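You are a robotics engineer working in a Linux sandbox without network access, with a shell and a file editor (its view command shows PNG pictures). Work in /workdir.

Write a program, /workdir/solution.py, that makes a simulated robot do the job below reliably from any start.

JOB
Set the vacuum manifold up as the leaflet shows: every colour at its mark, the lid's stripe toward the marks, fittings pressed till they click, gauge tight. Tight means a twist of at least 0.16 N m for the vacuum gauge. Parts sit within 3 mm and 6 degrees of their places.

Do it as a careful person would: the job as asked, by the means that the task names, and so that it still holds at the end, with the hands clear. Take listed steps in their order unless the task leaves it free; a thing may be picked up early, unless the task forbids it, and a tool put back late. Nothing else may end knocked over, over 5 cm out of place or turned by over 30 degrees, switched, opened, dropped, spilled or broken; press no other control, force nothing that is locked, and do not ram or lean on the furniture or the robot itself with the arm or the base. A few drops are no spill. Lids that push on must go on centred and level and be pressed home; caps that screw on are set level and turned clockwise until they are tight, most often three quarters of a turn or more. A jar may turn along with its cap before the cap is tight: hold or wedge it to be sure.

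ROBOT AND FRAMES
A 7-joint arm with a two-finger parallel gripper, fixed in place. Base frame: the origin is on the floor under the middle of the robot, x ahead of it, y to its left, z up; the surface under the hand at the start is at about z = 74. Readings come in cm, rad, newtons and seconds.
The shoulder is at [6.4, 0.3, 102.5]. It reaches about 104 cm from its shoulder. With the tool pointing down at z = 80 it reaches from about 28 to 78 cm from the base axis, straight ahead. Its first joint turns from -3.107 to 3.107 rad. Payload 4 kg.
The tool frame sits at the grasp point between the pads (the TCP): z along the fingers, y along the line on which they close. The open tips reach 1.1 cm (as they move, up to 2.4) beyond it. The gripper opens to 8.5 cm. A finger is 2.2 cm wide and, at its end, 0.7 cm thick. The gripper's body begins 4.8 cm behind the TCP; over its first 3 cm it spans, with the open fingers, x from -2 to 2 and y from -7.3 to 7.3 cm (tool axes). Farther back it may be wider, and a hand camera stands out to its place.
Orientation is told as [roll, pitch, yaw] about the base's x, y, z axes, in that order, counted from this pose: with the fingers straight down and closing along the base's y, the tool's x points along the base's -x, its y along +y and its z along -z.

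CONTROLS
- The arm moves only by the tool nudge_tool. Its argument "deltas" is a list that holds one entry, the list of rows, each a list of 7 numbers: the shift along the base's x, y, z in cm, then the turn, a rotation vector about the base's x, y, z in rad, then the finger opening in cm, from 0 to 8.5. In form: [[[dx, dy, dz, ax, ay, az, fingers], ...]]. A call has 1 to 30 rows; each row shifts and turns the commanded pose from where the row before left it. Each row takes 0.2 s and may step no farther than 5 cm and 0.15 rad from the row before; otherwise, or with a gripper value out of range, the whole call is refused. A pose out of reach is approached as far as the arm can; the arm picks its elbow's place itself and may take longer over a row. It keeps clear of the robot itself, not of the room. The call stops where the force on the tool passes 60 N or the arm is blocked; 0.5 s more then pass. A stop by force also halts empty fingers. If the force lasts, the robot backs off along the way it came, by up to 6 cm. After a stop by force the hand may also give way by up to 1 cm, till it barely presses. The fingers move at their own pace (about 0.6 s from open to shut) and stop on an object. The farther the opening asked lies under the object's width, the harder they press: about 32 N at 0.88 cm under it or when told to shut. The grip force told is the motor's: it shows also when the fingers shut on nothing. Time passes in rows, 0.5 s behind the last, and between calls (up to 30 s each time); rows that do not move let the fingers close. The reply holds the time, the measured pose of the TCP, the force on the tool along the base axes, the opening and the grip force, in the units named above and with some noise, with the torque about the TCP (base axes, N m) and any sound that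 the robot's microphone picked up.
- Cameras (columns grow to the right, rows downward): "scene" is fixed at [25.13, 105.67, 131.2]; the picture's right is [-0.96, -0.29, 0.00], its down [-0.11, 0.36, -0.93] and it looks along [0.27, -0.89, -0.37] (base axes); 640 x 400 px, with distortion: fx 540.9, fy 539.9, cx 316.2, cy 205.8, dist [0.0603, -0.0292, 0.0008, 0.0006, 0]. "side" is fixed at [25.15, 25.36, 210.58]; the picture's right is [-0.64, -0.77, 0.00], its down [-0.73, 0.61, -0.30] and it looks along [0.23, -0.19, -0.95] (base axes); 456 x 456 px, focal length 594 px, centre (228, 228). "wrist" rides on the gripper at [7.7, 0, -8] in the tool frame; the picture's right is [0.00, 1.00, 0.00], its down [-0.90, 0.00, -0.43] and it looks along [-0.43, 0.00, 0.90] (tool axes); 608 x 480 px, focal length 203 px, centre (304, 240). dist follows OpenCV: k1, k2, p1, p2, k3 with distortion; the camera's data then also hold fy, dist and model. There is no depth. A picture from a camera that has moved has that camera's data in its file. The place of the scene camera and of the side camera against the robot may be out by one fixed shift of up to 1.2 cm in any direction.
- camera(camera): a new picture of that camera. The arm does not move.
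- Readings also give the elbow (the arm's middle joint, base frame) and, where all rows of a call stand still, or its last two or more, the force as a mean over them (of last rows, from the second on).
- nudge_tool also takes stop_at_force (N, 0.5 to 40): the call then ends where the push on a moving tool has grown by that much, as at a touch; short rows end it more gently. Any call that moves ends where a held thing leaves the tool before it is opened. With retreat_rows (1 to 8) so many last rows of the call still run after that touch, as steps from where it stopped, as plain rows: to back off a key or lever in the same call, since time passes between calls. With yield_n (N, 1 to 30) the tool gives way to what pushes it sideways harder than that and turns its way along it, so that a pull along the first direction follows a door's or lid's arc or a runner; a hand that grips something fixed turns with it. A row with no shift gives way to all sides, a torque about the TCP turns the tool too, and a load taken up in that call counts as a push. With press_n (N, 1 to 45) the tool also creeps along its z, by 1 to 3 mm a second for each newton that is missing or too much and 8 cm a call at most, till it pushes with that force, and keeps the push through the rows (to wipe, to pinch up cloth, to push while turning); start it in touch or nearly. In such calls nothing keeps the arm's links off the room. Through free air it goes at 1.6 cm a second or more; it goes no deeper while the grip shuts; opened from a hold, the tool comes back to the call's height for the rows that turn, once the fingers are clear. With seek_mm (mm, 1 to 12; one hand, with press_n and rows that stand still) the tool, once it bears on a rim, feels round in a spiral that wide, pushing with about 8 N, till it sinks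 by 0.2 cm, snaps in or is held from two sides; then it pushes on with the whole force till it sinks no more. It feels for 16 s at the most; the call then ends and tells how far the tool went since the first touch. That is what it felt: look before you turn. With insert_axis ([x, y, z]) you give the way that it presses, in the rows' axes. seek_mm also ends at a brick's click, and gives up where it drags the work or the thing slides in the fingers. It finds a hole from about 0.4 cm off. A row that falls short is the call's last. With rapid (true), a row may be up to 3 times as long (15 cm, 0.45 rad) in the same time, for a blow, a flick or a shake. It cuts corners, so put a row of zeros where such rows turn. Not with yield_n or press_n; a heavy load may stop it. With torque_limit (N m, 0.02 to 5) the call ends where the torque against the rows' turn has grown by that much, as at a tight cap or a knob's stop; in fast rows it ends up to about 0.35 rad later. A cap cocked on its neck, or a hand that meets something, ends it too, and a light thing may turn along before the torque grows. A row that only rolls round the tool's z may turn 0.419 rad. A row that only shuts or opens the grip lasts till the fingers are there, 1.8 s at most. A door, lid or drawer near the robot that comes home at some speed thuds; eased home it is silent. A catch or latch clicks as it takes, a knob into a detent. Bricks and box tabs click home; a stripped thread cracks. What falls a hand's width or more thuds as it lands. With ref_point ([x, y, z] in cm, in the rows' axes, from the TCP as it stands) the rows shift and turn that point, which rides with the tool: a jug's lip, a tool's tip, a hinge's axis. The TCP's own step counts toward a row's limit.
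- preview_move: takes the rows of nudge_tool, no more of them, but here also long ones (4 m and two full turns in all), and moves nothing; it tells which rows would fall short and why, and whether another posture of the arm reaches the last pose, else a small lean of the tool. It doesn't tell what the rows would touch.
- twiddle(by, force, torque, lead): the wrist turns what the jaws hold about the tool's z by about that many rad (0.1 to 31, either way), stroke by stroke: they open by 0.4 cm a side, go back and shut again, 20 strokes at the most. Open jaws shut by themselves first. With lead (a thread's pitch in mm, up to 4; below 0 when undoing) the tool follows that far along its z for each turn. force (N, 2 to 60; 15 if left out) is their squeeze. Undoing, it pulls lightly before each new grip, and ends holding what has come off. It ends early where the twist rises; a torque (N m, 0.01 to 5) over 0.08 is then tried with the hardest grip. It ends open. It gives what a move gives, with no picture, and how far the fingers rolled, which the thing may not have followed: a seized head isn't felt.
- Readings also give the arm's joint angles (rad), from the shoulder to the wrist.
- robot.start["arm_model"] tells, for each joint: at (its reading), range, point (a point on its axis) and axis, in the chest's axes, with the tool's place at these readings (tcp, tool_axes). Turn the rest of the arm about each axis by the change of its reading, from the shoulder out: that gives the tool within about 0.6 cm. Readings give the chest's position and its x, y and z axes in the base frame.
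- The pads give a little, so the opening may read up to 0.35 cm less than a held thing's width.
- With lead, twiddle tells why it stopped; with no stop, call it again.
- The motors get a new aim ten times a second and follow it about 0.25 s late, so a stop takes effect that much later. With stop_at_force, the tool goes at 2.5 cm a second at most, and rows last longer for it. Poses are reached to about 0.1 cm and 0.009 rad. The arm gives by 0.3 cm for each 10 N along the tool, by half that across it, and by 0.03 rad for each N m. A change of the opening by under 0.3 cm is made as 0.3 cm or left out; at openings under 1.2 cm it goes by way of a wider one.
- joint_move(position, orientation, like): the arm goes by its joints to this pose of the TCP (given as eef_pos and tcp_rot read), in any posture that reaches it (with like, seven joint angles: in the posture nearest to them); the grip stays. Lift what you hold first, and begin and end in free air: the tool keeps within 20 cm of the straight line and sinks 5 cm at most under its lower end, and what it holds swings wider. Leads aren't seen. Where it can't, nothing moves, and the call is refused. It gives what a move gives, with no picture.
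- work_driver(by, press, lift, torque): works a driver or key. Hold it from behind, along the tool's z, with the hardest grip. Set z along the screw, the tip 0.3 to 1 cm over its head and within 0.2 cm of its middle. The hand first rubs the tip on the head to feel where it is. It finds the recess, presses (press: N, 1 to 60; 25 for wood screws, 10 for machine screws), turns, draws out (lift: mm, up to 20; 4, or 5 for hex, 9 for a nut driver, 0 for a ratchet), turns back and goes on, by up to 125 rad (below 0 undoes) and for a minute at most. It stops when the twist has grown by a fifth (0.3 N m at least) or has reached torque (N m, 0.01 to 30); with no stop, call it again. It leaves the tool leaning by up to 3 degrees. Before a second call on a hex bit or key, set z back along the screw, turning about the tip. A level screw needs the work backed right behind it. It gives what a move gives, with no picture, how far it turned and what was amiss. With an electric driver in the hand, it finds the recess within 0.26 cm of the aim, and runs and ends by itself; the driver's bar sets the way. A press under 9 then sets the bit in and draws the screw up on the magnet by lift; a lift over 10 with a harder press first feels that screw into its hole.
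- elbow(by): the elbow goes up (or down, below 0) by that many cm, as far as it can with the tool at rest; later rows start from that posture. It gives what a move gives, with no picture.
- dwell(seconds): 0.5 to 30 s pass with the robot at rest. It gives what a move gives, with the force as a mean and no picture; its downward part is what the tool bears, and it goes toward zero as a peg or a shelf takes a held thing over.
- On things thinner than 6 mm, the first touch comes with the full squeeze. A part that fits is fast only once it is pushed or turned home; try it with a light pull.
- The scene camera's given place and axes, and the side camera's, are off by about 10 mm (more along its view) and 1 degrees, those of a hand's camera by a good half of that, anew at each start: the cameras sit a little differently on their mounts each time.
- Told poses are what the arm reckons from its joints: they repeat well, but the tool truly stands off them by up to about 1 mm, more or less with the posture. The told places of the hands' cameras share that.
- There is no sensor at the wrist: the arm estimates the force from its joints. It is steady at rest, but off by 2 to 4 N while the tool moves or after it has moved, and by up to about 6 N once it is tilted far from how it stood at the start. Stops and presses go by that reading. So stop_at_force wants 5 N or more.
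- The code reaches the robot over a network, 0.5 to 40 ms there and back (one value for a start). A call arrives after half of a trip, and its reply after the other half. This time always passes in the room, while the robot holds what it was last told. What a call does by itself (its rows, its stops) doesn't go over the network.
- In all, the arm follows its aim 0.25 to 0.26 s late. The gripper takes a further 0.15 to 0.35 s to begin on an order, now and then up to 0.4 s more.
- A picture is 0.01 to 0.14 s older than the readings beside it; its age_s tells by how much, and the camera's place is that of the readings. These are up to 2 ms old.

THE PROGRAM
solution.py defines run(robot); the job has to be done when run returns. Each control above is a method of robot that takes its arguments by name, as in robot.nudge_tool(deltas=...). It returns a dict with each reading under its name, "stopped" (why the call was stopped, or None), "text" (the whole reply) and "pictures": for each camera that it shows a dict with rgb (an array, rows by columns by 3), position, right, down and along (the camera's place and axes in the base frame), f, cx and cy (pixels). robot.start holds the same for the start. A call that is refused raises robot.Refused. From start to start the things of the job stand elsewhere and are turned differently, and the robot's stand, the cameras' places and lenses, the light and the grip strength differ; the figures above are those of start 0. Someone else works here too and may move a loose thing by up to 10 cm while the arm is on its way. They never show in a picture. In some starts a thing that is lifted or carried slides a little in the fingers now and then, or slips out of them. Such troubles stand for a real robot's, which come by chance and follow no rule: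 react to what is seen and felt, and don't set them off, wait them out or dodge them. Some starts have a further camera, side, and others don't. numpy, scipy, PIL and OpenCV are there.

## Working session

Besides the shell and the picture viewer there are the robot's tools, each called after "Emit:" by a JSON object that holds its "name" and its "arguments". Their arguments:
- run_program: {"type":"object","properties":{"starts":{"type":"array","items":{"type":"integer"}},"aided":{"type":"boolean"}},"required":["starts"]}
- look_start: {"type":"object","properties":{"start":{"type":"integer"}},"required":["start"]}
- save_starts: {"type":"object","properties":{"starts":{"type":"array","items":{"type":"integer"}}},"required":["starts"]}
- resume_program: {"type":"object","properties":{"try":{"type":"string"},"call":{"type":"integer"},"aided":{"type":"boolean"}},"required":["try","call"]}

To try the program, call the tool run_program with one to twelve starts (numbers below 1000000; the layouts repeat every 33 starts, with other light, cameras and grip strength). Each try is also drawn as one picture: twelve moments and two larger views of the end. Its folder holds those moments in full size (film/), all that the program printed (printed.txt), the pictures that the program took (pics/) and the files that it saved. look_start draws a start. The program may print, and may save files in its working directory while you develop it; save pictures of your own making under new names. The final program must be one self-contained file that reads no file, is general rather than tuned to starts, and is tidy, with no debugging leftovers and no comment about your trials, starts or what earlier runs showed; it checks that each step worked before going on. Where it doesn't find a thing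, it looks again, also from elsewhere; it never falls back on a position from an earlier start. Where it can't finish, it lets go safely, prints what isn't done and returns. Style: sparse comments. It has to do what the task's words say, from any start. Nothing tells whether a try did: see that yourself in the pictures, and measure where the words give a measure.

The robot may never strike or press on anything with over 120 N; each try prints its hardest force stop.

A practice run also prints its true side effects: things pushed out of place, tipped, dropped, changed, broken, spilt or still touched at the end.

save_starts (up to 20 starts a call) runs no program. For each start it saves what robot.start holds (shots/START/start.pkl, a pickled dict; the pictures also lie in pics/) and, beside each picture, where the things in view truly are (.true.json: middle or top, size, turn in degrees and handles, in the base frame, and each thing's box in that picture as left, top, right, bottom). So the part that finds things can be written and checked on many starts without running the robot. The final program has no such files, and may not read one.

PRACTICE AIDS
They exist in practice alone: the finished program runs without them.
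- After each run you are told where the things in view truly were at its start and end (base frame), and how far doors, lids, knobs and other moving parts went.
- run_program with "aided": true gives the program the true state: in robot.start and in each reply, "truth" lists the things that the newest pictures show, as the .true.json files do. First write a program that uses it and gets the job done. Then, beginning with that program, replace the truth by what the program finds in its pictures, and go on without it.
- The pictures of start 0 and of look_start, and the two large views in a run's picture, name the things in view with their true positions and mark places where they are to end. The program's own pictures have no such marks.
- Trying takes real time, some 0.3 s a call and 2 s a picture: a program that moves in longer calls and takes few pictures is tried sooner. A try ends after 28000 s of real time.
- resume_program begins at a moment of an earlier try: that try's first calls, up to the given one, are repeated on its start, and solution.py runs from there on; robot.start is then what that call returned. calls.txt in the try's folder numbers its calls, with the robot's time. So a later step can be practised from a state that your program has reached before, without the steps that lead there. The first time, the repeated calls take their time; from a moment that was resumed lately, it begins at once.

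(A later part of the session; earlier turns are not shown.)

```bash
cd /workdir; ls; wc -l src/*; cat dev/mk.sh; cat dev/sub.py; ls -d runs/* tries/* 2>/dev/null | tail -30
```

```text
__pycache__
dev
lg.sh
mont.py
pics
pr.sh
runs
shots
solution.py
src
start0
tr.py
v
vp.py
   86 src/a_head.py
  110 src/b_const.py
  267 src/c_vision.py
  300 src/d_models.py
  176 src/e_arm.py
  313 src/f_find.py
  373 src/g_job.py
  233 src/h_steps.py
 1858 total
#!/bin/bash
# mk.sh UPTO [resume state]
cd /workdir/dev; R=None; [ -n "$2" ] && R="'$(ls /workdir/runs/$2*/state_$3.pkl)'"
(cat ../src/[a-y]_*.py; echo "UPTO=$1; RESUME=$R"; cat z_dbg.py ${RUN:-z_run.py}) > /workdir/solution.py; python3 -m py_compile /workdir/solution.py
def sub(f,a,b,n=1):
    f='/workdir/'+f; s=open(f).read(); assert s.count(a)>=1,(f,a); open(f,'w').write(s.replace(a,b) if n==0 else s.replace(a,b,n))
def between_(f,a,b,new):
    f='/workdir/'+f; s=open(f).read(); i=s.index(a); j=s.index(b,i) if b else len(s); open(f,'w').write(s[:i]+new+s[j:])
A,B,C,D,E,F,G,H=['src/'+n+'.py' for n in 'a_head b_const c_vision d_models e_arm f_find g_job h_steps'.split()]
runs/003_start1
runs/004_start1
runs/005_start1
runs/006_start6
runs/007_start1
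runs/008_start1
runs/009_start1
runs/010_start0
runs/010_start12
runs/010_start15
runs/010_start2
runs/010_start22
runs/010_start25
runs/010_start28
runs/010_start31
runs/011_start1
runs/012_start1
runs/013_start1
runs/014_start1
runs/015_start1
runs/016_start1
runs/017_start1
runs/018_start1
runs/019_start1
runs/020_start1
runs/021_start1
```

```bash
cd /workdir; cat src/a_head* src/b_const* src/c_vision*
```

```text
"""Sets up the vacuum manifold: gauge, rack, tubes, lid, stopcocks and plug, filter columns."""
from copy import copy
from functools import lru_cache
from itertools import combinations, islice, product

import cv2
import numpy as np
from scipy.ndimage import maximum_filter
from scipy.optimize import least_squares
from scipy.spatial import ConvexHull
from scipy.spatial.transform import Rotation

PI = np.pi
X, Y, Z = np.eye(3)
DOWN = np.diag([-1.0, 1.0, -1.0])
deg = np.radians


def unit(v):
    v = np.asarray(v, float)
    return v / np.linalg.norm(v)


def turn(w):
    return cv2.Rodrigues(np.asarray(w, float))[0]


def rotvec(R):
    return Rotation.from_matrix(R).as_rotvec()


def wrap(a):
    return (a + PI) % (2 * PI) - PI


def heading(v):
    return np.arctan2(v[1], v[0])


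def level(angle):
    return np.array([np.cos(angle), np.sin(angle), 0.0])


def between(a, b):
    return np.arccos(np.clip(unit(a) @ unit(b), -1, 1))


def align(a, b):
    """The shortest rotation that takes direction a to direction b."""
    c = np.cross(a, b)
    n = np.linalg.norm(c)
    return turn(c / n * between(a, b)) if n > 1e-9 else np.eye(3)


class Pose:
    def __init__(self, p=(0, 0, 0), R=np.eye(3)):
        self.p, self.R = np.array(p, float), np.array(R, float)

    def __call__(self, points):
        return np.asarray(points, float) @ self.R.T + self.p

    def __mul__(self, other):
        return Pose(self(other.p), self.R @ other.R)

    def __add__(self, shift):
        return Pose(self.p + shift, self.R)

    def inv(self):
        return Pose(-self.p @ self.R, self.R.T)

    def moved(self, twist):
        """Shifted by twist[:3] and turned about its origin by twist[3:], both in the outer axes."""
        return Pose(self.p + twist[:3], turn(twist[3:]) @ self.R)

    def twist_to(self, other):
        return np.r_[other.p - self.p, rotvec(other.R @ self.R.T)]

    @property
    def yaw(self):
        return heading(self.R[:, 0])


def flat(p, yaw=0.0):
    return Pose(p, turn(Z * yaw))


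# ---------------------------------------------------------------- the hand (tool frame, cm)

TABLE = 74.0
GIVE = 0.2  # floors count as this much lower, so that a finger may come nearer to them than to other things


def ring(radius, z, x=0.0, y=0.0, n=20):
    a = np.arange(n) * 2 * PI / n
    radius *= 1 + (PI / n) ** 2 / 3
    return np.c_[x + radius * np.cos(a), y + radius * np.sin(a), np.full(n, z)]


def corners(lo, hi):
    return np.unique([[x, y, z] for x in (lo[0], hi[0]) for y in (lo[1], hi[1]) for z in (lo[2], hi[2])], axis=0)


def lattice(*axes):
    return np.stack(np.meshgrid(*axes, indexing="ij"), -1)


def finger_tip(opening):
    return np.sqrt(5.749 ** 2 - (opening / 2 - 0.57) ** 2) - 3.3


def finger_solids(opening):
    """Convex pieces that cover the fingers and the palm."""
    w, tip = opening / 2, finger_tip(opening)
    half = [corners((-1.1, w, tip - 3.75), (1.1, w + 0.7, tip)),
            corners((-0.75, w + 0.7, tip - 3.75), (0.75, w + 1.33, tip - 0.55)),
            np.r_[corners((-1.4, w + 0.2, tip - 4.9), (1.4, w + 1.6, tip - 3.6)), corners((-1.4, w + 2.0, tip - 5.7), (1.4, w + 3.1, tip - 4.5))],
            np.r_[corners((-1.95, w + 0.1, tip - 5.0), (1.95, w + 1.4, tip - 3.85)), corners((-1.95, 0.7, -8.3), (1.95, 1.9, -7.2))],
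            np.r_[corners((-1.2, w + 1.9, tip - 5.7), (1.2, w + 3.2, tip - 4.5)), corners((-1.2, 3.0, -9.0), (1.2, w / 2 + 5.2, -7.0))]]
    palm = np.r_[corners((-1.9, -1.9, -4.8), (1.9, 1.9, -4.8)), corners((-3.2, -4.0, -9), (3.2, 4.0, -7.8))]
    return half + [solid * (1, -1, 1) for solid in half] + [palm]


WRIST_SOLIDS = [np.r_[ring(4.0, -8.5, n=12), ring(4.6, -15, n=12), ring(4.6, -35, n=12)],
                corners((6.0, -2.2, -11.5), (10.2, 2.2, -7.0)), corners((3, -1.5, -13), (9, 1.5, -10)),
                corners((3, -4.8, -17.5), (8.3, 4.8, -13.7)), corners((-5.7, -2, -14.2), (-3, 2, -10.8))]


def skin(solid, spacing):
    """Points spread over the surface of a convex solid."""
    points = []
    for a, b, c in solid[ConvexHull(solid).simplices]:
        n = int(max(np.linalg.norm(b - a), np.linalg.norm(c - a), np.linalg.norm(c - b)) / spacing * 2) + 1
        i, j = np.nonzero(np.add.outer(np.arange(n + 1), np.arange(n + 1)) <= n)
        points.append(a + np.outer(i / n, b - a) + np.outer(j / n, c - a))
    points = np.concatenate([solid] + points)
    return np.r_[solid, points[np.unique(np.round(points / spacing), axis=0, return_index=True)[1]]]


@lru_cache(None)
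def hand_points(opening):
    """Points on the finger ends, and points on the rest of the hand."""
    solids = finger_solids(opening)
    ends = [solids[k] for k in (0, 1, 5, 6)]
    rest = [solids[k] for k in (2, 3, 4, 7, 8, 9, 10)] + WRIST_SOLIDS
    return np.concatenate([skin(s, 0.4) for s in ends]), np.concatenate([skin(s, 1.0 if s[:, 2].min() > -12 else 1.8) for s in rest])


class Box:
    def __init__(self, pose, lo, hi):
        self.pose, self.half = pose * Pose(np.add(lo, hi) / 2), np.abs(np.subtract(hi, lo)) / 2
        reach = np.abs(self.pose.R) @ self.half
        self.lo, self.hi = self.pose.p - reach, self.pose.p + reach

    def outside(self, local):
        return np.abs(local) - self.half

    def distance(self, points):
        d = self.outside((points - self.pose.p) @ self.pose.R)
        return np.linalg.norm(np.maximum(d, 0), axis=-1) + np.minimum(d.max(-1), 0)

    def hides(self, points, eye):
        o = (eye - self.pose.p) @ self.pose.R
        d = (points - eye) @ self.pose.R + 1e-9
        a, b = (-self.half - o) / d, (self.half - o) / d
        near, far = np.minimum(a, b).max(-1), np.maximum(a, b).min(-1)
        return (near < far) & (near < 0.985) & (far > 0)


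class Rod(Box):
    def __init__(self, pose, z0, z1, radius):
        super().__init__(pose, (-radius, -radius, z0), (radius, radius, z1))

    def outside(self, local):
        return np.stack([np.hypot(local[..., 0], local[..., 1]), np.abs(local[..., 2])], -1) - self.half[1:]


class Obstacles:
    def __init__(self, solids, floor=TABLE - GIVE):
        self.solids, self.floor = solids, floor
        self.lo, self.hi = (np.reshape([getattr(s, end) for s in solids], (-1, 3)) for end in ("lo", "hi"))

    def gap(self, points, cap=1.5):
        """How far the points keep from the table and the solids, up to the cap."""
        gap = min(cap, points[:, 2].min() - self.floor)
        for k in np.nonzero(((self.lo < points.max(0) + cap) & (self.hi > points.min(0) - cap)).all(1))[0]:
            near = points[points[:, 2] < self.hi[k, 2] + cap]
            near = near[((near > self.lo[k] - cap) & (near < self.hi[k] + cap)).all(1)]
            if len(near):
                gap = min(gap, self.solids[k].distance(near).min())
        return gap

    def hand_gap(self, pose, opening, cap=1.5):
        ends, rest = hand_points(round(opening, 1))
        return min(self.gap(pose(ends), cap), self.gap(pose(rest), cap + 0.25) - 0.25)


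# ---------------------------------------------------------------- pictures and model fitting

TABLE_RGB = np.array([0.62, 0.68, 0.66], np.float32)
HUES = {"red": (5, 13), "orange": (24, 11), "brass": (40, 16), "yellow": (51, 15), "green": (128, 24), "blue": (217, 17), "purple": (282, 30)}
MOUNT = Pose((7.7, 0, -8), Rotation.from_matrix([[0, -0.9029, -0.4299], [1, 0, 0], [0, -0.4299, 0.9029]]).as_matrix())


def ramp(x, lo, hi):
    return np.clip((x - lo) / (hi - lo), 0, 1)


class Lens:
    """What is learnt about the wrist camera: where it sits on the tool, and the table's colour in it."""

    def __init__(self):
        self.mount, self.table, self.gain = MOUNT, None, 1.0

    def learn_colour(self, view):
        x, y = np.meshgrid(np.arange(45.0, 85), np.arange(-50.0, 60))
        uv, depth = view.project(np.c_[x.ravel(), y.ravel(), np.full(x.size, TABLE)])
        c = look_up(view.raw, uv[(depth > 0) & view.open_at(uv)])
        c = c[c.mean(1) > 0.4 * np.percentile(c.mean(1), 90)]
        c = c[c[:, 2] / c[:, 0] > np.median(c[:, 2] / c[:, 0])]
        chroma = c / c[:, 1:2]
        centre = np.median(chroma, 0)
        for _ in range(5):
            centre = np.median(chroma[np.abs(chroma - centre).max(1) < 0.04], 0)
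        self.table = centre.astype(np.float32)

    def balance(self, raw):
        rgb = raw * (TABLE_RGB / TABLE_RGB[1] / self.table)
        c = cv2.resize(rgb, None, fx=0.25, fy=0.25, interpolation=cv2.INTER_AREA).reshape(-1, 3)
        c = c[c[:, 1] > 0.3]
        table = np.abs(c / c[:, 1:2] - TABLE_RGB / TABLE_RGB[1]).max(1) < 0.03
        if table.sum() > 300:
            self.gain = float(TABLE_RGB[1] / np.median(c[table, 1]))
        return rgb * self.gain


def look_up(image, uv):
    uv = np.asarray(uv, np.float32)
    n = uv.size // 2
    grid = np.resize(uv.reshape(-1, 2), (n // 1024 + 1, 1024, 2)) if n else np.zeros((1, 1024, 2), np.float32)
    out = cv2.remap(image, grid, None, cv2.INTER_LINEAR, borderMode=cv2.BORDER_REPLICATE)
    return out.reshape(-1, *image.shape[2:])[:n].reshape(uv.shape[:-1] + image.shape[2:])


class View:
    def __init__(self, picture, opening, lens):
        told = Pose(picture["position"], Rotation.from_matrix(np.c_[picture["right"], picture["down"], picture["along"]]).as_matrix())
        self.tool, self.lens, self.opening = told * MOUNT.inv(), lens, opening
        self.raw = np.asarray(picture["rgb"], np.float32) / 255
        self.f, self.centre = picture["f"], np.array([picture["cx"], picture["cy"]]) - 0.5
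        self.maps, self.blockers = {}, []
        self.draw_gripper()
        if lens.table is None:
            lens.learn_colour(self)
        self.rgb = cv2.GaussianBlur(lens.balance(self.raw), (0, 0), 0.6)
        self.hsv = cv2.cvtColor(self.rgb, cv2.COLOR_RGB2HSV)

    @property
    def eye(self):
        return self.tool * self.lens.mount

    def project(self, points, eye=None):
        eye = eye or self.eye
        q = (np.asarray(points, float) - eye.p) @ eye.R
        return q[..., :2] / np.maximum(q[..., 2:], 0.2) * self.f + self.centre, q[..., 2]

    def rays(self, uv):
        uv = np.asarray(uv, float)
        return np.concatenate([(uv - self.centre) / self.f, np.ones(uv.shape[:-1] + (1,))], -1) @ self.eye.R.T

    def on_plane(self, uv, z):
        ray, o = self.rays(uv), self.eye.p
        return o + ray * (z - o[2]) / np.minimum(ray[..., 2:], -0.02)

    def draw_gripper(self):
        mask = np.ones(self.raw.shape[:2], np.uint8)
        for solid in finger_solids(self.opening):
            uv = self.project(self.tool(solid))[0]
            cv2.fillConvexPoly(mask, cv2.convexHull(np.clip(uv, -3000, 3000).astype(np.int32)), 0)
        mask = cv2.erode(mask, np.ones((5, 5), np.uint8))
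        mask[:3], mask[-3:], mask[:, :3], mask[:, -3:] = 0, 0, 0, 0
        self.free = mask.astype(np.float32)

    def open_at(self, uv):
        return look_up(self.free, uv) > 0.5

    def sees(self, points, blockers=()):
        uv, depth = self.project(points)
        ok = (depth > 1) & self.open_at(uv)
        for box in blockers:
            ok &= ~box.hides(points, self.eye.p)
        return ok

    def share(self, kind):
        """How well each pixel matches a kind of surface, from 0 to 1."""
        if kind not in self.maps:
            h, s, v = cv2.split(self.hsv)
            if kind in HUES:
                hue, width = HUES[kind]
                off = np.abs((h - hue + 180) % 360 - 180)
                floor = {"yellow": 0.33, "orange": 0.33, "brass": 0.42, "purple": 0.12}.get(kind, 0.24)
                m = ramp(off, width + 5, width - 3) * ramp(s, floor, floor + 0.2) * ramp(v, 0.08, 0.16)
            elif kind == "pale":
                warm = ramp((self.rgb[..., 0] - self.rgb[..., 2]) / (v + 0.05), -0.01, 0.05)
                m = np.maximum(warm * ramp(v, 0.46, 0.6), ramp(v, 0.73, 0.79)) * ramp(s, 0.42, 0.3)
            elif kind == "table":
                off = np.abs(self.rgb / (self.rgb[..., 1:2] + 0.01) - TABLE_RGB / TABLE_RGB[1]).max(2)
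                m = ramp(off, 0.11, 0.06) * ramp(v, 0.3, 0.4) * ramp(v, 0.86, 0.8)
            elif kind == "grey":
                m = ramp(v, 0.24, 0.3) * ramp(v, 0.6, 0.53) * ramp(s, 0.18, 0.12) * (1 - self.share("table"))
            elif kind == "dark":
                m = ramp(v, 0.34, 0.22) * ramp(s * v, 0.14, 0.08)
            else:
                m = np.ones_like(v)
            self.maps[kind] = m.astype(np.float32)
        return self.maps[kind]


class Shape:
    """A convex piece of a model: a solid, or a patch on one that shows from the side its normal points to."""

    def __init__(self, points, kind, normal=None, on=None, weight=1.0):
        self.points, self.kind, self.normal, self.on, self.weight = np.array(points, float), kind, normal, on, weight
        self.centre = self.points.mean(0)


def drum(kind, z0, z1, r0, r1=None, x=0.0, **more):
    return Shape(np.r_[ring(r0, z0, x), ring(r1 or r0, z1, x)], kind, **more)


def outline(model, pose, view, spacing=2.0, blockers=()):
    """Points on the visible edges of a model, with their picture normals and the shape each belongs to."""
    eye = view.eye
    local = pose.inv()(eye.p)
    drawn = []
    for k, shape in enumerate(model):
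        if shape.normal is not None and unit(local - shape.centre) @ shape.normal < 0.12:
            continue
        uv, depth = view.project(pose(shape.points), eye)
        if depth.min() < 1:
            continue
        order = cv2.convexHull(uv.astype(np.float32), returnPoints=False).ravel()
        if len(order) < 3:
            continue
        a = uv[order]
        side = np.roll(a, -1, 0) - a
        length = np.linalg.norm(side, axis=1) + 1e-9
        normal = np.c_[side[:, 1], -side[:, 0]] / length[:, None]
        base = shape if shape.on is None else model[shape.on]
        far = np.linalg.norm(base.centre - local) - (shape.on is not None) * 1e-3 * (k + 1)
        drawn.append((far, k, order, a, normal, length, depth[order]))
    out = []
    for far, k, order, a, normal, length, depth in drawn:
        shape = model[k]
        if shape.weight == 0:
            continue
        ends = np.cumsum(length)
        n = int(np.clip(ends[-1] / spacing, 8, 140))
        s = (np.arange(n) + 0.5) * ends[-1] / n
        i = np.searchsorted(ends, s)
        j = (i + 1) % len(a)
        t = 1 - (ends[i] - s) / length[i]
        uv = a[i] + (a[j] - a[i]) * t[:, None]
        t = (t * depth[i] / (t * depth[i] + (1 - t) * depth[j]))[:, None]
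        points = shape.points[order[i]] * (1 - t) + shape.points[order[j]] * t
        keep = np.ones(n, bool)
        for far2, k2, _, a2, normal2, _, _ in drawn:
            if k2 != k and (far2 < far or model[k2].kind == shape.kind):
                if model[k2].on == k or shape.on == k2:
                    continue
                reach = ((uv + 0.5 * normal[i]) @ normal2.T - (a2 * normal2).sum(1)).max(1)
                keep &= reach > (1.0 if far2 < far else 0.0)
        out.append((points[keep], uv[keep], normal[i][keep], np.full(keep.sum(), k)))
    if not out:
        return np.zeros((0, 3)), np.zeros((0, 2)), np.zeros((0, 2)), np.zeros(0, int)
    out = [np.concatenate(column) for column in zip(*out)]
    keep = view.sees(pose(out[0]), blockers)
    return tuple(column[keep] for column in out)


def find_edges(model, view, uv, normal, owner, reach):
    """For each outline point, the offset along its normal to the best edge, and that edge's strength."""
    steps = np.arange(-reach - 2, reach + 2.01, 0.5)
    line = uv[:, None] + steps[None, :, None] * normal[:, None]
    rgb = look_up(view.rgb, line)
    slope = rgb[:, 2:] - rgb[:, :-2]
    size = np.linalg.norm(slope, axis=2) / (0.25 + (rgb[:, 2:] + rgb[:, :-2]).mean(2) / 2)
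    size = size[:, 3:-3]
    rise = (rgb[:, 8:] - rgb[:, :-8]).mean(2)
    match = np.ones_like(size)
    kinds = np.array([shape.kind for shape in model])[owner]
    for kind in set(kinds):
        rows = kinds == kind
        if kind in ("darker", "lighter"):
            match[rows] = rise[rows] * (1 if kind == "darker" else -1) > 0
        elif kind != "any":
            share = look_up(view.share(kind), line[rows])
            inner, outer = share[:, :-8], share[:, 8:]
            match[rows] = inner * (1 - outer * (1.0 if kind in HUES else 0.6))
            if kind == "dark":
                match[rows] *= rise[rows] > 0
            elif kind == "pale":
                match[rows] = 0.35 + 0.65 * match[rows]
    steps = steps[4:-4]
    peak = np.zeros(size.shape, bool)
    peak[:, 1:-1] = (size[:, 1:-1] >= size[:, :-2]) & (size[:, 1:-1] > size[:, 2:])
    strength = np.tanh(size / 0.12) * match * peak
    best = np.argmax((strength + 0.1 * size * (strength > 0.2)) * np.exp(-0.5 * (steps / reach) ** 2), 1).clip(1, len(steps) - 2)
    rows = np.arange(len(uv))
    a, b, c = size[rows, best - 1], size[rows, best], size[rows, best + 1]
    return steps[best] + 0.5 * np.clip(0.5 * (a - c) / np.minimum(a - 2 * b + c, -1e-6), -1, 1), strength[rows, best]


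class Fit:
    """A model's pose, the share of its outline that lies on picture edges, and how much outline was seen."""

    def __init__(self, pose, score, count, spread=None):
        self.pose, self.score, self.count, self.spread = pose, score, count, spread


def fit(model, place, sigma, views, reaches=(4, 3, 2, 1.5), blockers=(), start=None, spacing=2.0):
    """Fits the parameters x of place(x) -> Pose, each held near 0 by its sigma, to the edges in the views."""
    sigma = np.array(sigma, float)
    x = np.zeros(len(sigma)) if start is None else np.array(start, float)
    weights = np.array([shape.weight for shape in model])
    for reach in reaches:
        pose = place(x)
        shifted = [place(x + d * 1e-4) for d in np.eye(len(x))]
        J, offset, strength, weight = [], [], [], []
        for view in views:
            points, uv, normal, owner = outline(model, pose, view, spacing, blockers)
            if not len(uv):
                continue
            o, s = find_edges(model, view, uv, normal, owner, reach)
            eye = view.eye
            base = view.project(pose(points), eye)[0]
            J.append(np.stack([((view.project(q(points), eye)[0] - base) * normal).sum(1) * 1e4 for q in shifted], 1))
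            offset.append(o), strength.append(s), weight.append(weights[owner])
        if not J:
            return Fit(pose, 0.0, 0)
        J, offset, strength, weight = (np.concatenate(c) for c in (J, offset, strength, weight))
        step = np.zeros(len(x))
        for scale in (reach, reach / 2, reach / 3):
            w = weight * strength / (1 + ((offset - J @ step) / scale) ** 2) ** 2 * 0.5
            H = J.T @ (J * w[:, None]) + np.diag(sigma ** -2)
            step = np.linalg.solve(H, J.T @ (w * offset) - x / sigma ** 2)
        x = x + step
    near = np.exp(-0.5 * ((offset - J @ step) / 0.8) ** 2)
    result = Fit(place(x), float((weight * strength * near).sum() / weight.sum()), len(offset), np.sqrt(np.diag(np.linalg.inv(H))))
    result.x = x
    return result


def fit_flat(model, pose, views, shift=1.0, rise=0.01, spin=0.1, **more):
    return fit(model, pose.moved, [shift, shift, rise, 1e-4, 1e-4, spin], views, **more)


def fit_free(model, pose, views, pivot, shift=0.6, tilt=0.3, spin=0.3, **more):
    """Fits all six freedoms, in the model's own axes and about its point `pivot`."""
    before, after = pose * Pose(pivot), Pose(-np.asarray(pivot, float))
    return fit(model, lambda x: before * Pose(x[:3], turn(x[3:])) * after, [shift] * 3 + [tilt, tilt, spin], views, **more)
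```

```bash
cd /workdir; cat src/d_models*
```

```text
# ---------------------------------------------------------------- the things (cm; round parts: origin at the tip, z to the top)

ORDER = ["red", "yellow", "green", "dark", "blue", "purple"]
COLOURS = [c for c in ORDER if c != "dark"]
PLACES = (np.arange(6) - 2.5) * 3.3
MARK_Y, MARK_Z, RIM_Z, GAUGE_PORT = -4.5, 0.82, 10.2, np.array([16.0, 0.0, 7.1])
LIP, LID_TOP, PORT_TOP = 0.6, 1.87, 2.67
TANK_FLOOR, RACK_TOP, TAB_TOP = 1.35, 2.6, 7.88


def patch(x, y, z, half_x, half_y, kind, **more):
    return Shape(corners((x - half_x, y - half_y, z), (x + half_x, y + half_y, z)), kind, normal=Z, **more)


def hole(radius, x, y, z, on):
    return Shape(ring(radius, z, x, y), "darker", normal=Z, on=on)


def grid(x0, x1, y0, y1):
    return np.array([(x, y) for x in np.arange(x0, x1 + 0.01, 0.5) for y in np.arange(y0, y1 + 0.01, 0.5)])


def border(x0, x1, y0, y1):
    return np.r_[grid(x0, x0, y0, y1), grid(x1, x1, y0, y1), grid(x0, x1, y0, y0), grid(x0, x1, y1, y1)]


def samples(colour, *drums, ends=()):
    """Points on and beside drums (kind, z0, z1, radius), x toward the eye, with the surface wanted (+) or not wanted (-) there."""
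    rows = [(kind, sign, point, face) for kind, sign, radius, z, face in ends for point in ring(radius, z, n=6)]
    for kind, z0, z1, r in drums:
        for z in np.linspace(z0 + 0.2, z1 - 0.2, 3 if r > 0.3 else 1):
            own = 1.0 if kind == colour else 0.6
            for side in (-1, 1) if kind != "any" else ():
                rows += [(kind, own, (0.8 * r, side * 0.6 * r, z), 0), (kind, -own * 0.7, (0, side * (r + 0.3), z), 0)]
            rows += [(colour, -1.0, (r, 0, z), 0)] * (kind != colour)
    rows += [(colour, -1.0, (0, 0, z), 0) for z in (drums[0][1] - 0.5, drums[-1][2] + 0.5)]
    return [(kind, *(np.array([row[i] for row in rows if row[0] == kind]) for i in (1, 2, 3))) for kind in sorted({row[0] for row in rows})]


MARKS = [patch(x, MARK_Y, MARK_Z, 1.04, 0.74, c) for x, c in zip(PLACES, ORDER)]
BAR_HOLES = (np.arange(5) - 2) * 4.2
BARS = [(0.0, 1.2, 2.27), (8.0, 1.55, 4.45), (16.0, 1.55, 3.95)]
HOLDERS = [(-8.5, 6.0, 1.27, 2.25, 0.27), (-8.2, -3.0, 2.06, 2.46, 0.5)]


class Grip:
    """A way to take a thing: the tool's pose in the thing's frame, the width between the pads, and a cost."""

    def __init__(self, end, along, closing, width, cost):
        self.pose = Pose(end - finger_tip(width) * along, np.c_[np.cross(closing, along), closing, along])
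        self.width, self.cost = width, cost


def round_grips(thing, lows, high, frame=Pose()):
    """Grips whose pads touch a round thing's sides from the height `low` upward."""
    up = (thing.pose * frame).R[2]
    standing = abs(up[2]) > 0.9
    rolls = [(a, 0) for a in range(0, 360, 15)] if standing else [(np.degrees(heading(up)) + a, abs(a) / 30) for a in (0, -15, 15, -30, 30)]
    grips = []
    for (roll, roll_cost), slant, (rank, low) in product(rolls, deg([0.01, 8, 16, 25, 35, 45, 53, 60, 68, 78, 89]), enumerate(lows)):
        out, sin, cos = level(deg(roll)), np.sin(slant), np.cos(slant)
        along, across = -cos * Z - sin * out, sin * Z - cos * out
        if along @ up > -0.35:
            continue
        best = max(0.8, (1.1 + min(high - low, 1.5) / 2 * sin) * cos)
        for depth in [best] + [d for d in (thing.radius - 0.13, thing.radius - 0.26) if d < best and not standing]:
            corner = low + min(depth * sin / cos, (2.2 - depth * cos) / sin)
            touch = min(corner + depth * cos / sin, high) - low
            cost = roll_cost + 0.15 * rank + 2 * max(0, 0.5 - depth) + max(0, 1 - touch) + slant + 0.5 * max(0, 0.6 + along @ up)
            for side in (1, -1) if touch > 0.72 else ():
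                end = corner * Z - depth * out - 1.1 * across
                grips.append(Grip(frame(end), frame.R @ along, frame.R @ np.cross(along, across) * side, thing.width, cost + 0.5 * sin * (side < 0)))
    ledges = thing.ledges()

    def clear(grip):
        x, y, z = grip.pose.inv()(ledges).T
        return not np.any((abs(x) < 1.12) & (abs(y) > grip.width / 2 + 0.05) & (z < finger_tip(grip.width) + 0.02))

    return [grip for grip in grips if clear(grip)]


def lengthwise_grips(thing):
    up = thing.pose.R[2]
    grips = []
    for roll, offset, depth, side in product((0, -20, 20, -40, 40), (0, -0.4, 0.4, -0.7, 0.7), (0.15, 0.3), (1, -1)) if abs(up[2]) < 0.7 else ():
        along = -level(heading(up) + deg(roll))
        end = thing.length / 2 * Z + min(thing.radius - depth, 0.8) * along + offset * np.cross(Z, along)
        grips.append(Grip(end, along, Z * side, thing.length, 1.2 + abs(roll) / 60 + abs(offset) + depth))
    return grips


def flat_grips(normal, width, points, own=()):
    """Grips on two flat faces, with the pads' ends a little below the points."""
    grips = []
    for point, lean, side in product(points, deg(np.arange(-63, 64, 7)), (1, -1)):
        along = turn(normal * lean) @ -Z
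        end = np.array(point) + along * (1.1 - 1.1 * abs(np.sin(lean))) / np.cos(lean)
        grips.append(Grip(end, along, normal * side, width, abs(lean) + 0.15 * abs(point[0])))
    return [grip for grip in grips if not own or Obstacles(own, -99).hand_gap(grip.pose, width + 1) > 0.3]


class Thing:
    """Something on the table: its picture model, its solid body, and how it can rest."""

    length, radius, pivot, keys = 0.0, 0.0, (0, 0, 0), ()
    colour, spin, least, pitches, facing = None, 1e-4, 0.33, (90, 0, -20, 20), 180

    def __init__(self, name):
        self.name, self.pose, self.merit, self.done, self.parent = name, None, 0.0, False, None

    def rides_on(self, other):
        return self is other or self.parent is not None and self.parent.rides_on(other)

    def solids(self, pose):
        return [Rod(pose, 0, 0.8, 0.2), Rod(pose, 0.8, self.length, self.radius)]

    def opaque(self, pose):
        return self.solids(pose)

    def hull(self):
        return np.concatenate([skin(shape.points, 1.0) for shape in self.model if shape.normal is None])

    def ledges(self):
        """Points that stand out from the grip zone and must stay out from between the pads."""
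        return np.zeros((0, 3))

    def grips(self):
        """Ways to take a round thing across its axis, with the hand toward its top."""
        return round_grips(self, self.lows, self.high)

    def spare_grips(self):
        """Further ways to take it, good enough to lay it elsewhere."""
        lows = [self.length - self.high + 0.2] + list(np.arange(self.length - self.high + 1, self.length - 2.5, 1.2))
        over = Pose((0, 0, self.length), DOWN)
        return round_grips(self, lows, self.length - 0.9, over) + lengthwise_grips(self) + self.grips()

    @property
    def centre(self):
        return self.pose(self.pivot)

    @property
    def upright(self):
        return self.pose.R[2, 2] > 0.93


class Stopcock(Thing):
    length, radius, pivot, spin = 3.2, 0.61, (0, 0, 1.55), 0.3
    width, lows, high = 1.15, (2.32,), 3.2
    least, pitches = 0.45, (90, -90, 0, -30, 30)

    def __init__(self, colour):
        super().__init__(colour + " stopcock")
        self.colour, self.keys = colour, [(colour, self.pivot)]
        self.model = [drum("pale", 0, 0.8, 0.2), drum(colour, 0.8, 2.25, 0.61), drum("pale", 2.25, 3.2, 0.575),
                      Shape(corners((0.5, -0.1, 0.92), (1.17, 0.1, 2.25)), colour)]
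        self.samples = samples(colour, ("pale", 0.2, 0.8, 0.2), (colour, 0.8, 2.25, 0.6), ("pale", 2.25, 3.2, 0.57))

    def solids(self, pose):
        return super().solids(pose) + [Box(pose, (0, -0.1, 0.9), (1.2, 0.1, 2.25))]

    def ledges(self):
        return lattice([0.8, 1.17], [0], [0.95, 1.4, 1.85, 2.25]).reshape(-1, 3)


class Column(Thing):
    length, radius, pivot, least = 7.0, 0.76, (0, 0, 4.5), 0.42
    width, lows, high = 1.5, (3.4, 4.2, 2.6, 4.9, 1.8), 6.8

    def __init__(self, colour):
        super().__init__(colour + " column")
        self.colour, self.keys = colour, [(colour, (0, 0, 5.6))]
        self.model = [drum("pale", 0, 0.8, 0.2), drum("pale", 0.8, 1.28, 0.32, 0.73), drum("pale", 1.28, 4.32, 0.74),
                      drum(colour, 4.32, 6.47, 0.75), drum(colour, 6.8, 7.0, 0.92)]
        self.samples = samples(colour, ("pale", 0.2, 0.8, 0.2), ("pale", 1.2, 4.3, 0.74), (colour, 4.3, 6.9, 0.75))

    def solids(self, pose):
        return super().solids(pose) + [Rod(pose, 6.75, 7.0, 0.93)]

    def ledges(self):
        return ring(0.92, 6.8)


class Tube(Thing):
    length, radius, pivot, least = 7.6, 0.78, (0, 0, 5.5), 0.28
    width, lows, high = 1.56, (6.45, 5.5, 4.5), 7.6

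    def __init__(self, colour):
        super().__init__(colour + " tube")
        self.colour, self.keys = colour, [(colour, (0, 0, 6.2))]
        self.model = [drum("any", 0.3, 5.08, 0.77, weight=0.3), drum(colour, 5.08, 7.37, 0.78), drum("any", 7.37, 7.6, 0.77, weight=0.5)]
        self.samples = samples(colour, ("any", 2.5, 4.7, 0.77), (colour, 5.08, 7.37, 0.78))

    def solids(self, pose):
        return [Rod(pose, 0, self.length, self.radius)]


class Plug(Thing):
    length, radius, pivot, colour, least = 2.4, 0.6, (0, 0, 1.6), "dark", 0.45
    width, lows, high = 1.2, (1.35, 1.6), 2.4
    keys, pitches, samples = [("dark", pivot)], Stopcock.pitches, samples("dark", ("dark", 0.2, 0.8, 0.2), ("dark", 0.8, 2.4, 0.6))
    model = [drum("dark", 0, 0.8, 0.2), drum("dark", 0.8, 2.4, 0.6)]


class Gauge(Thing):
    length, radius, pivot, least = 3.9, 2.05, (0, 0, 2.85), 0.42
    width, lows, high = 4.15, (2.0, 2.6), 3.9
    keys, pitches = [("pale", (0, 0, 3.9)), ("brass", (0, 0, 0.9)), ("dark", pivot)], (90, -90, -65, -40, 0, 42)
    model = [drum("dark", 1.8, 3.9, 2.02), Shape(ring(1.84, 3.9), "lighter", normal=Z, on=0), drum("brass", 0, 1.8, 0.39, 0.5, weight=0.7)]
    samples = samples("dark", ("dark", 1.8, 3.9, 2.02), ends=[("pale", 2, 1.3, 3.9, 1), ("pale", -1.5, 2.2, 3.8, 1), ("dark", 1, 1.5, 1.8, 2), ("brass", 1, 0.2, 0.3, 2)])

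    def solids(self, pose):
        return [Rod(pose, 0, 1.8, 0.45), Rod(pose, 1.8, self.length, self.radius)]


class Rack(Thing):
    pivot, spin, least = (0, 0, 1.5), 0.2, 0.25
    model = [Shape(corners((-10.48, -2.22, 0), (10.48, 2.22, RACK_TOP)), "dark", weight=0.5),
             Shape(corners((-0.27, -1.16, RACK_TOP), (0.27, 1.16, TAB_TOP)), "darker", on=0, weight=0.5)] + [hole(0.87, x, 0, RACK_TOP, on=0) for x in PLACES]
    probes = [("dark", 3.3, 0.5, grid(-10, 10, -1.5, 1.5)), ("dark", 3.3, 0.7, np.c_[PLACES, np.zeros(6)]), ("dark", 3.3, -1, border(-12.5, 12.5, -4.5, 4.5)),
              ("pale", 3.3, -1, grid(-10, 10, -1.5, 1.5)), ("table", 3.3, -1, grid(-10, 10, -1.5, 1.5))]
    floor = 0.7

    def solids(self, pose):
        return [Box(pose, (-10.52, -2.25, 0), (10.52, 2.25, RACK_TOP)), Box(pose, (-0.3, -1.16, 0), (0.3, 1.16, TAB_TOP))]

    def grips(self):
        return flat_grips(X, 0.65, [(0, 0, TAB_TOP - 0.55)])

    def spare_grips(self):
        return self.grips() + flat_grips(Y, 4.5, [(x, 0, 1.55) for x in (-8, -5.5, -3, 3, 5.5, 8)], self.solids(Pose())[1:])


class Lid(Thing):
    pivot, spin = (0, 0, LID_TOP), 0.1
    model = [patch(0, 0, LID_TOP, 11.1, 2.88, "pale"), patch(0, -2.195, LID_TOP, 9.88, 0.275, "orange", on=0)] + [hole(0.22, x, 0, PORT_TOP, on=0) for x in PLACES]
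    probes = [("orange", 2.9, 2, grid(-9.5, 9.5, -2.2, -2.2)), ("pale", 2.9, 1, grid(-10.5, 10.5, -1, 2)), ("pale", 2.9, -1, border(-12.5, 12.5, -4.5, 4.5))]
    floor = 1.05

    def hull(self):
        return skin(corners((-11.2, -2.9, 0), (11.2, 2.9, PORT_TOP)), 1.0)

    def solids(self, pose):
        return [Box(pose, (-11.2, -2.9, 0), (11.2, 2.9, LID_TOP))] + [Rod(pose * Pose((x, 0, 0)), 0, PORT_TOP, 0.6) for x in PLACES]

    def grips(self):
        return flat_grips(Y, 5.8, [(x, 0, 1.9) for x in (0, -2.5, 2.5, -5, 5)])

    spare_grips = grips


class PartsTray(Thing):
    model = [Shape(corners((-4.95, -11.5, 0), (20, 11.5, 1.0)), "darker")] + [patch(x, 0, z, w, 10.56, "lighter", on=0) for x, w, z in BARS]
    model += [hole(r, x, y, z, on=0) for (x, w, z), r in zip(BARS, (0.23, 0.8)) for y in BAR_HOLES]
    probes = [("pale", z, 0.7, grid(x - 1, x + 1, -10, 10)) for x, w, z in BARS]
    probes += [("grey", 1, 0.4, grid(x - 1, x + 1, -10, 10)) for x in (-3, 4, 12)] + [("table", 0.5, 1, border(-6.5, 21.5, -13, 13))]
    floor = 0.0

    def solids(self, pose):
        return [Box(pose, (-5, -11.5, 0), (20, 11.5, 1.05 - GIVE))] + self.opaque(pose)

    def opaque(self, pose):
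        return [Box(pose, (x - w, -10.6, 0), (x + w, 10.6, z)) for x, w, z in BARS]


class LidTray(Thing):
    model = [Shape(corners((-13.52, -12.52, 0), (13.52, 12.52, 1.0)), "darker")]
    model += [s for x, y, w, z, r in HOLDERS for s in (patch(x, y, z, w, w, "lighter", on=0), hole(r, x, y, z, on=0))]
    probes = [("grey", 1, 1, border(-12.5, 12.5, -11.5, 11.5)), ("table", 0.5, 1, border(-15, 15, -14, 14))]
    probes += [("pale", z, 0.2, grid(x - w + 0.3, x + w - 0.3, y - w + 0.3, y + w - 0.3)) for x, y, w, z, r in HOLDERS]
    floor = 0.0

    def solids(self, pose):
        return [Box(pose, (-13.55, -12.55, 0), (13.55, 12.55, 1.05 - GIVE))] + self.opaque(pose)

    def opaque(self, pose):
        return [Box(pose, (x - w, y - w, 0), (x + w, y + w, z)) for x, y, w, z, r in HOLDERS]


class Leaflet(Thing):
    model, floor, facing = None, 0.0, 45
    probes = [("pale", 0.5, 1, grid(0.5, 8, -20, 20)), ("table", 0, 1, grid(-3, -0.5, -22, 22)), ("table", 0, -1, grid(0.5, 8, -20, 20)),
              ("table", 0, 0.3, np.r_[grid(0, 1.5, -25, -22), grid(0, 1.5, 22, 25)])]

    def solids(self, pose):
        return [Box(pose * Pose(R=turn(Y * deg(22))), (-0.5, -23, -1), (14, 23, 32))]


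class Tank(Thing):
    model = [patch(3.185, -0.325, 0.8, 15.385, 5.385, "lighter", weight=0.2), patch(16.0, 0, 5.9, 1.95, 1.95, "dark"), hole(0.44, *GAUGE_PORT, on=1)]
    model += [Shape(mark.points, mark.kind, Z, on=0) for mark in MARKS]

    def solids(self, pose):
        walls = [Box(pose, (-11.2, s * 2.4, 0), (11.2, s * 2.9, RIM_Z)) for s in (-1, 1)]
        walls += [Box(pose, (s * 10.7, -2.9, 0), (s * 11.2, 2.9, RIM_Z)) for s in (-1, 1)]
        return walls + self.opaque(pose) + [Box(pose, (11.2, -2, 0), (18, 5, 5.9))]

    def opaque(self, pose):
        return [Box(pose, (14, -2, 0), (18, 2, 5.9)), Box(pose, (15.1, -0.9, 0), (16.9, 0.9, 7.1)), Box(pose, (-12.5, -5.9, 0), (18.6, 5.2, MARK_Z))]
```

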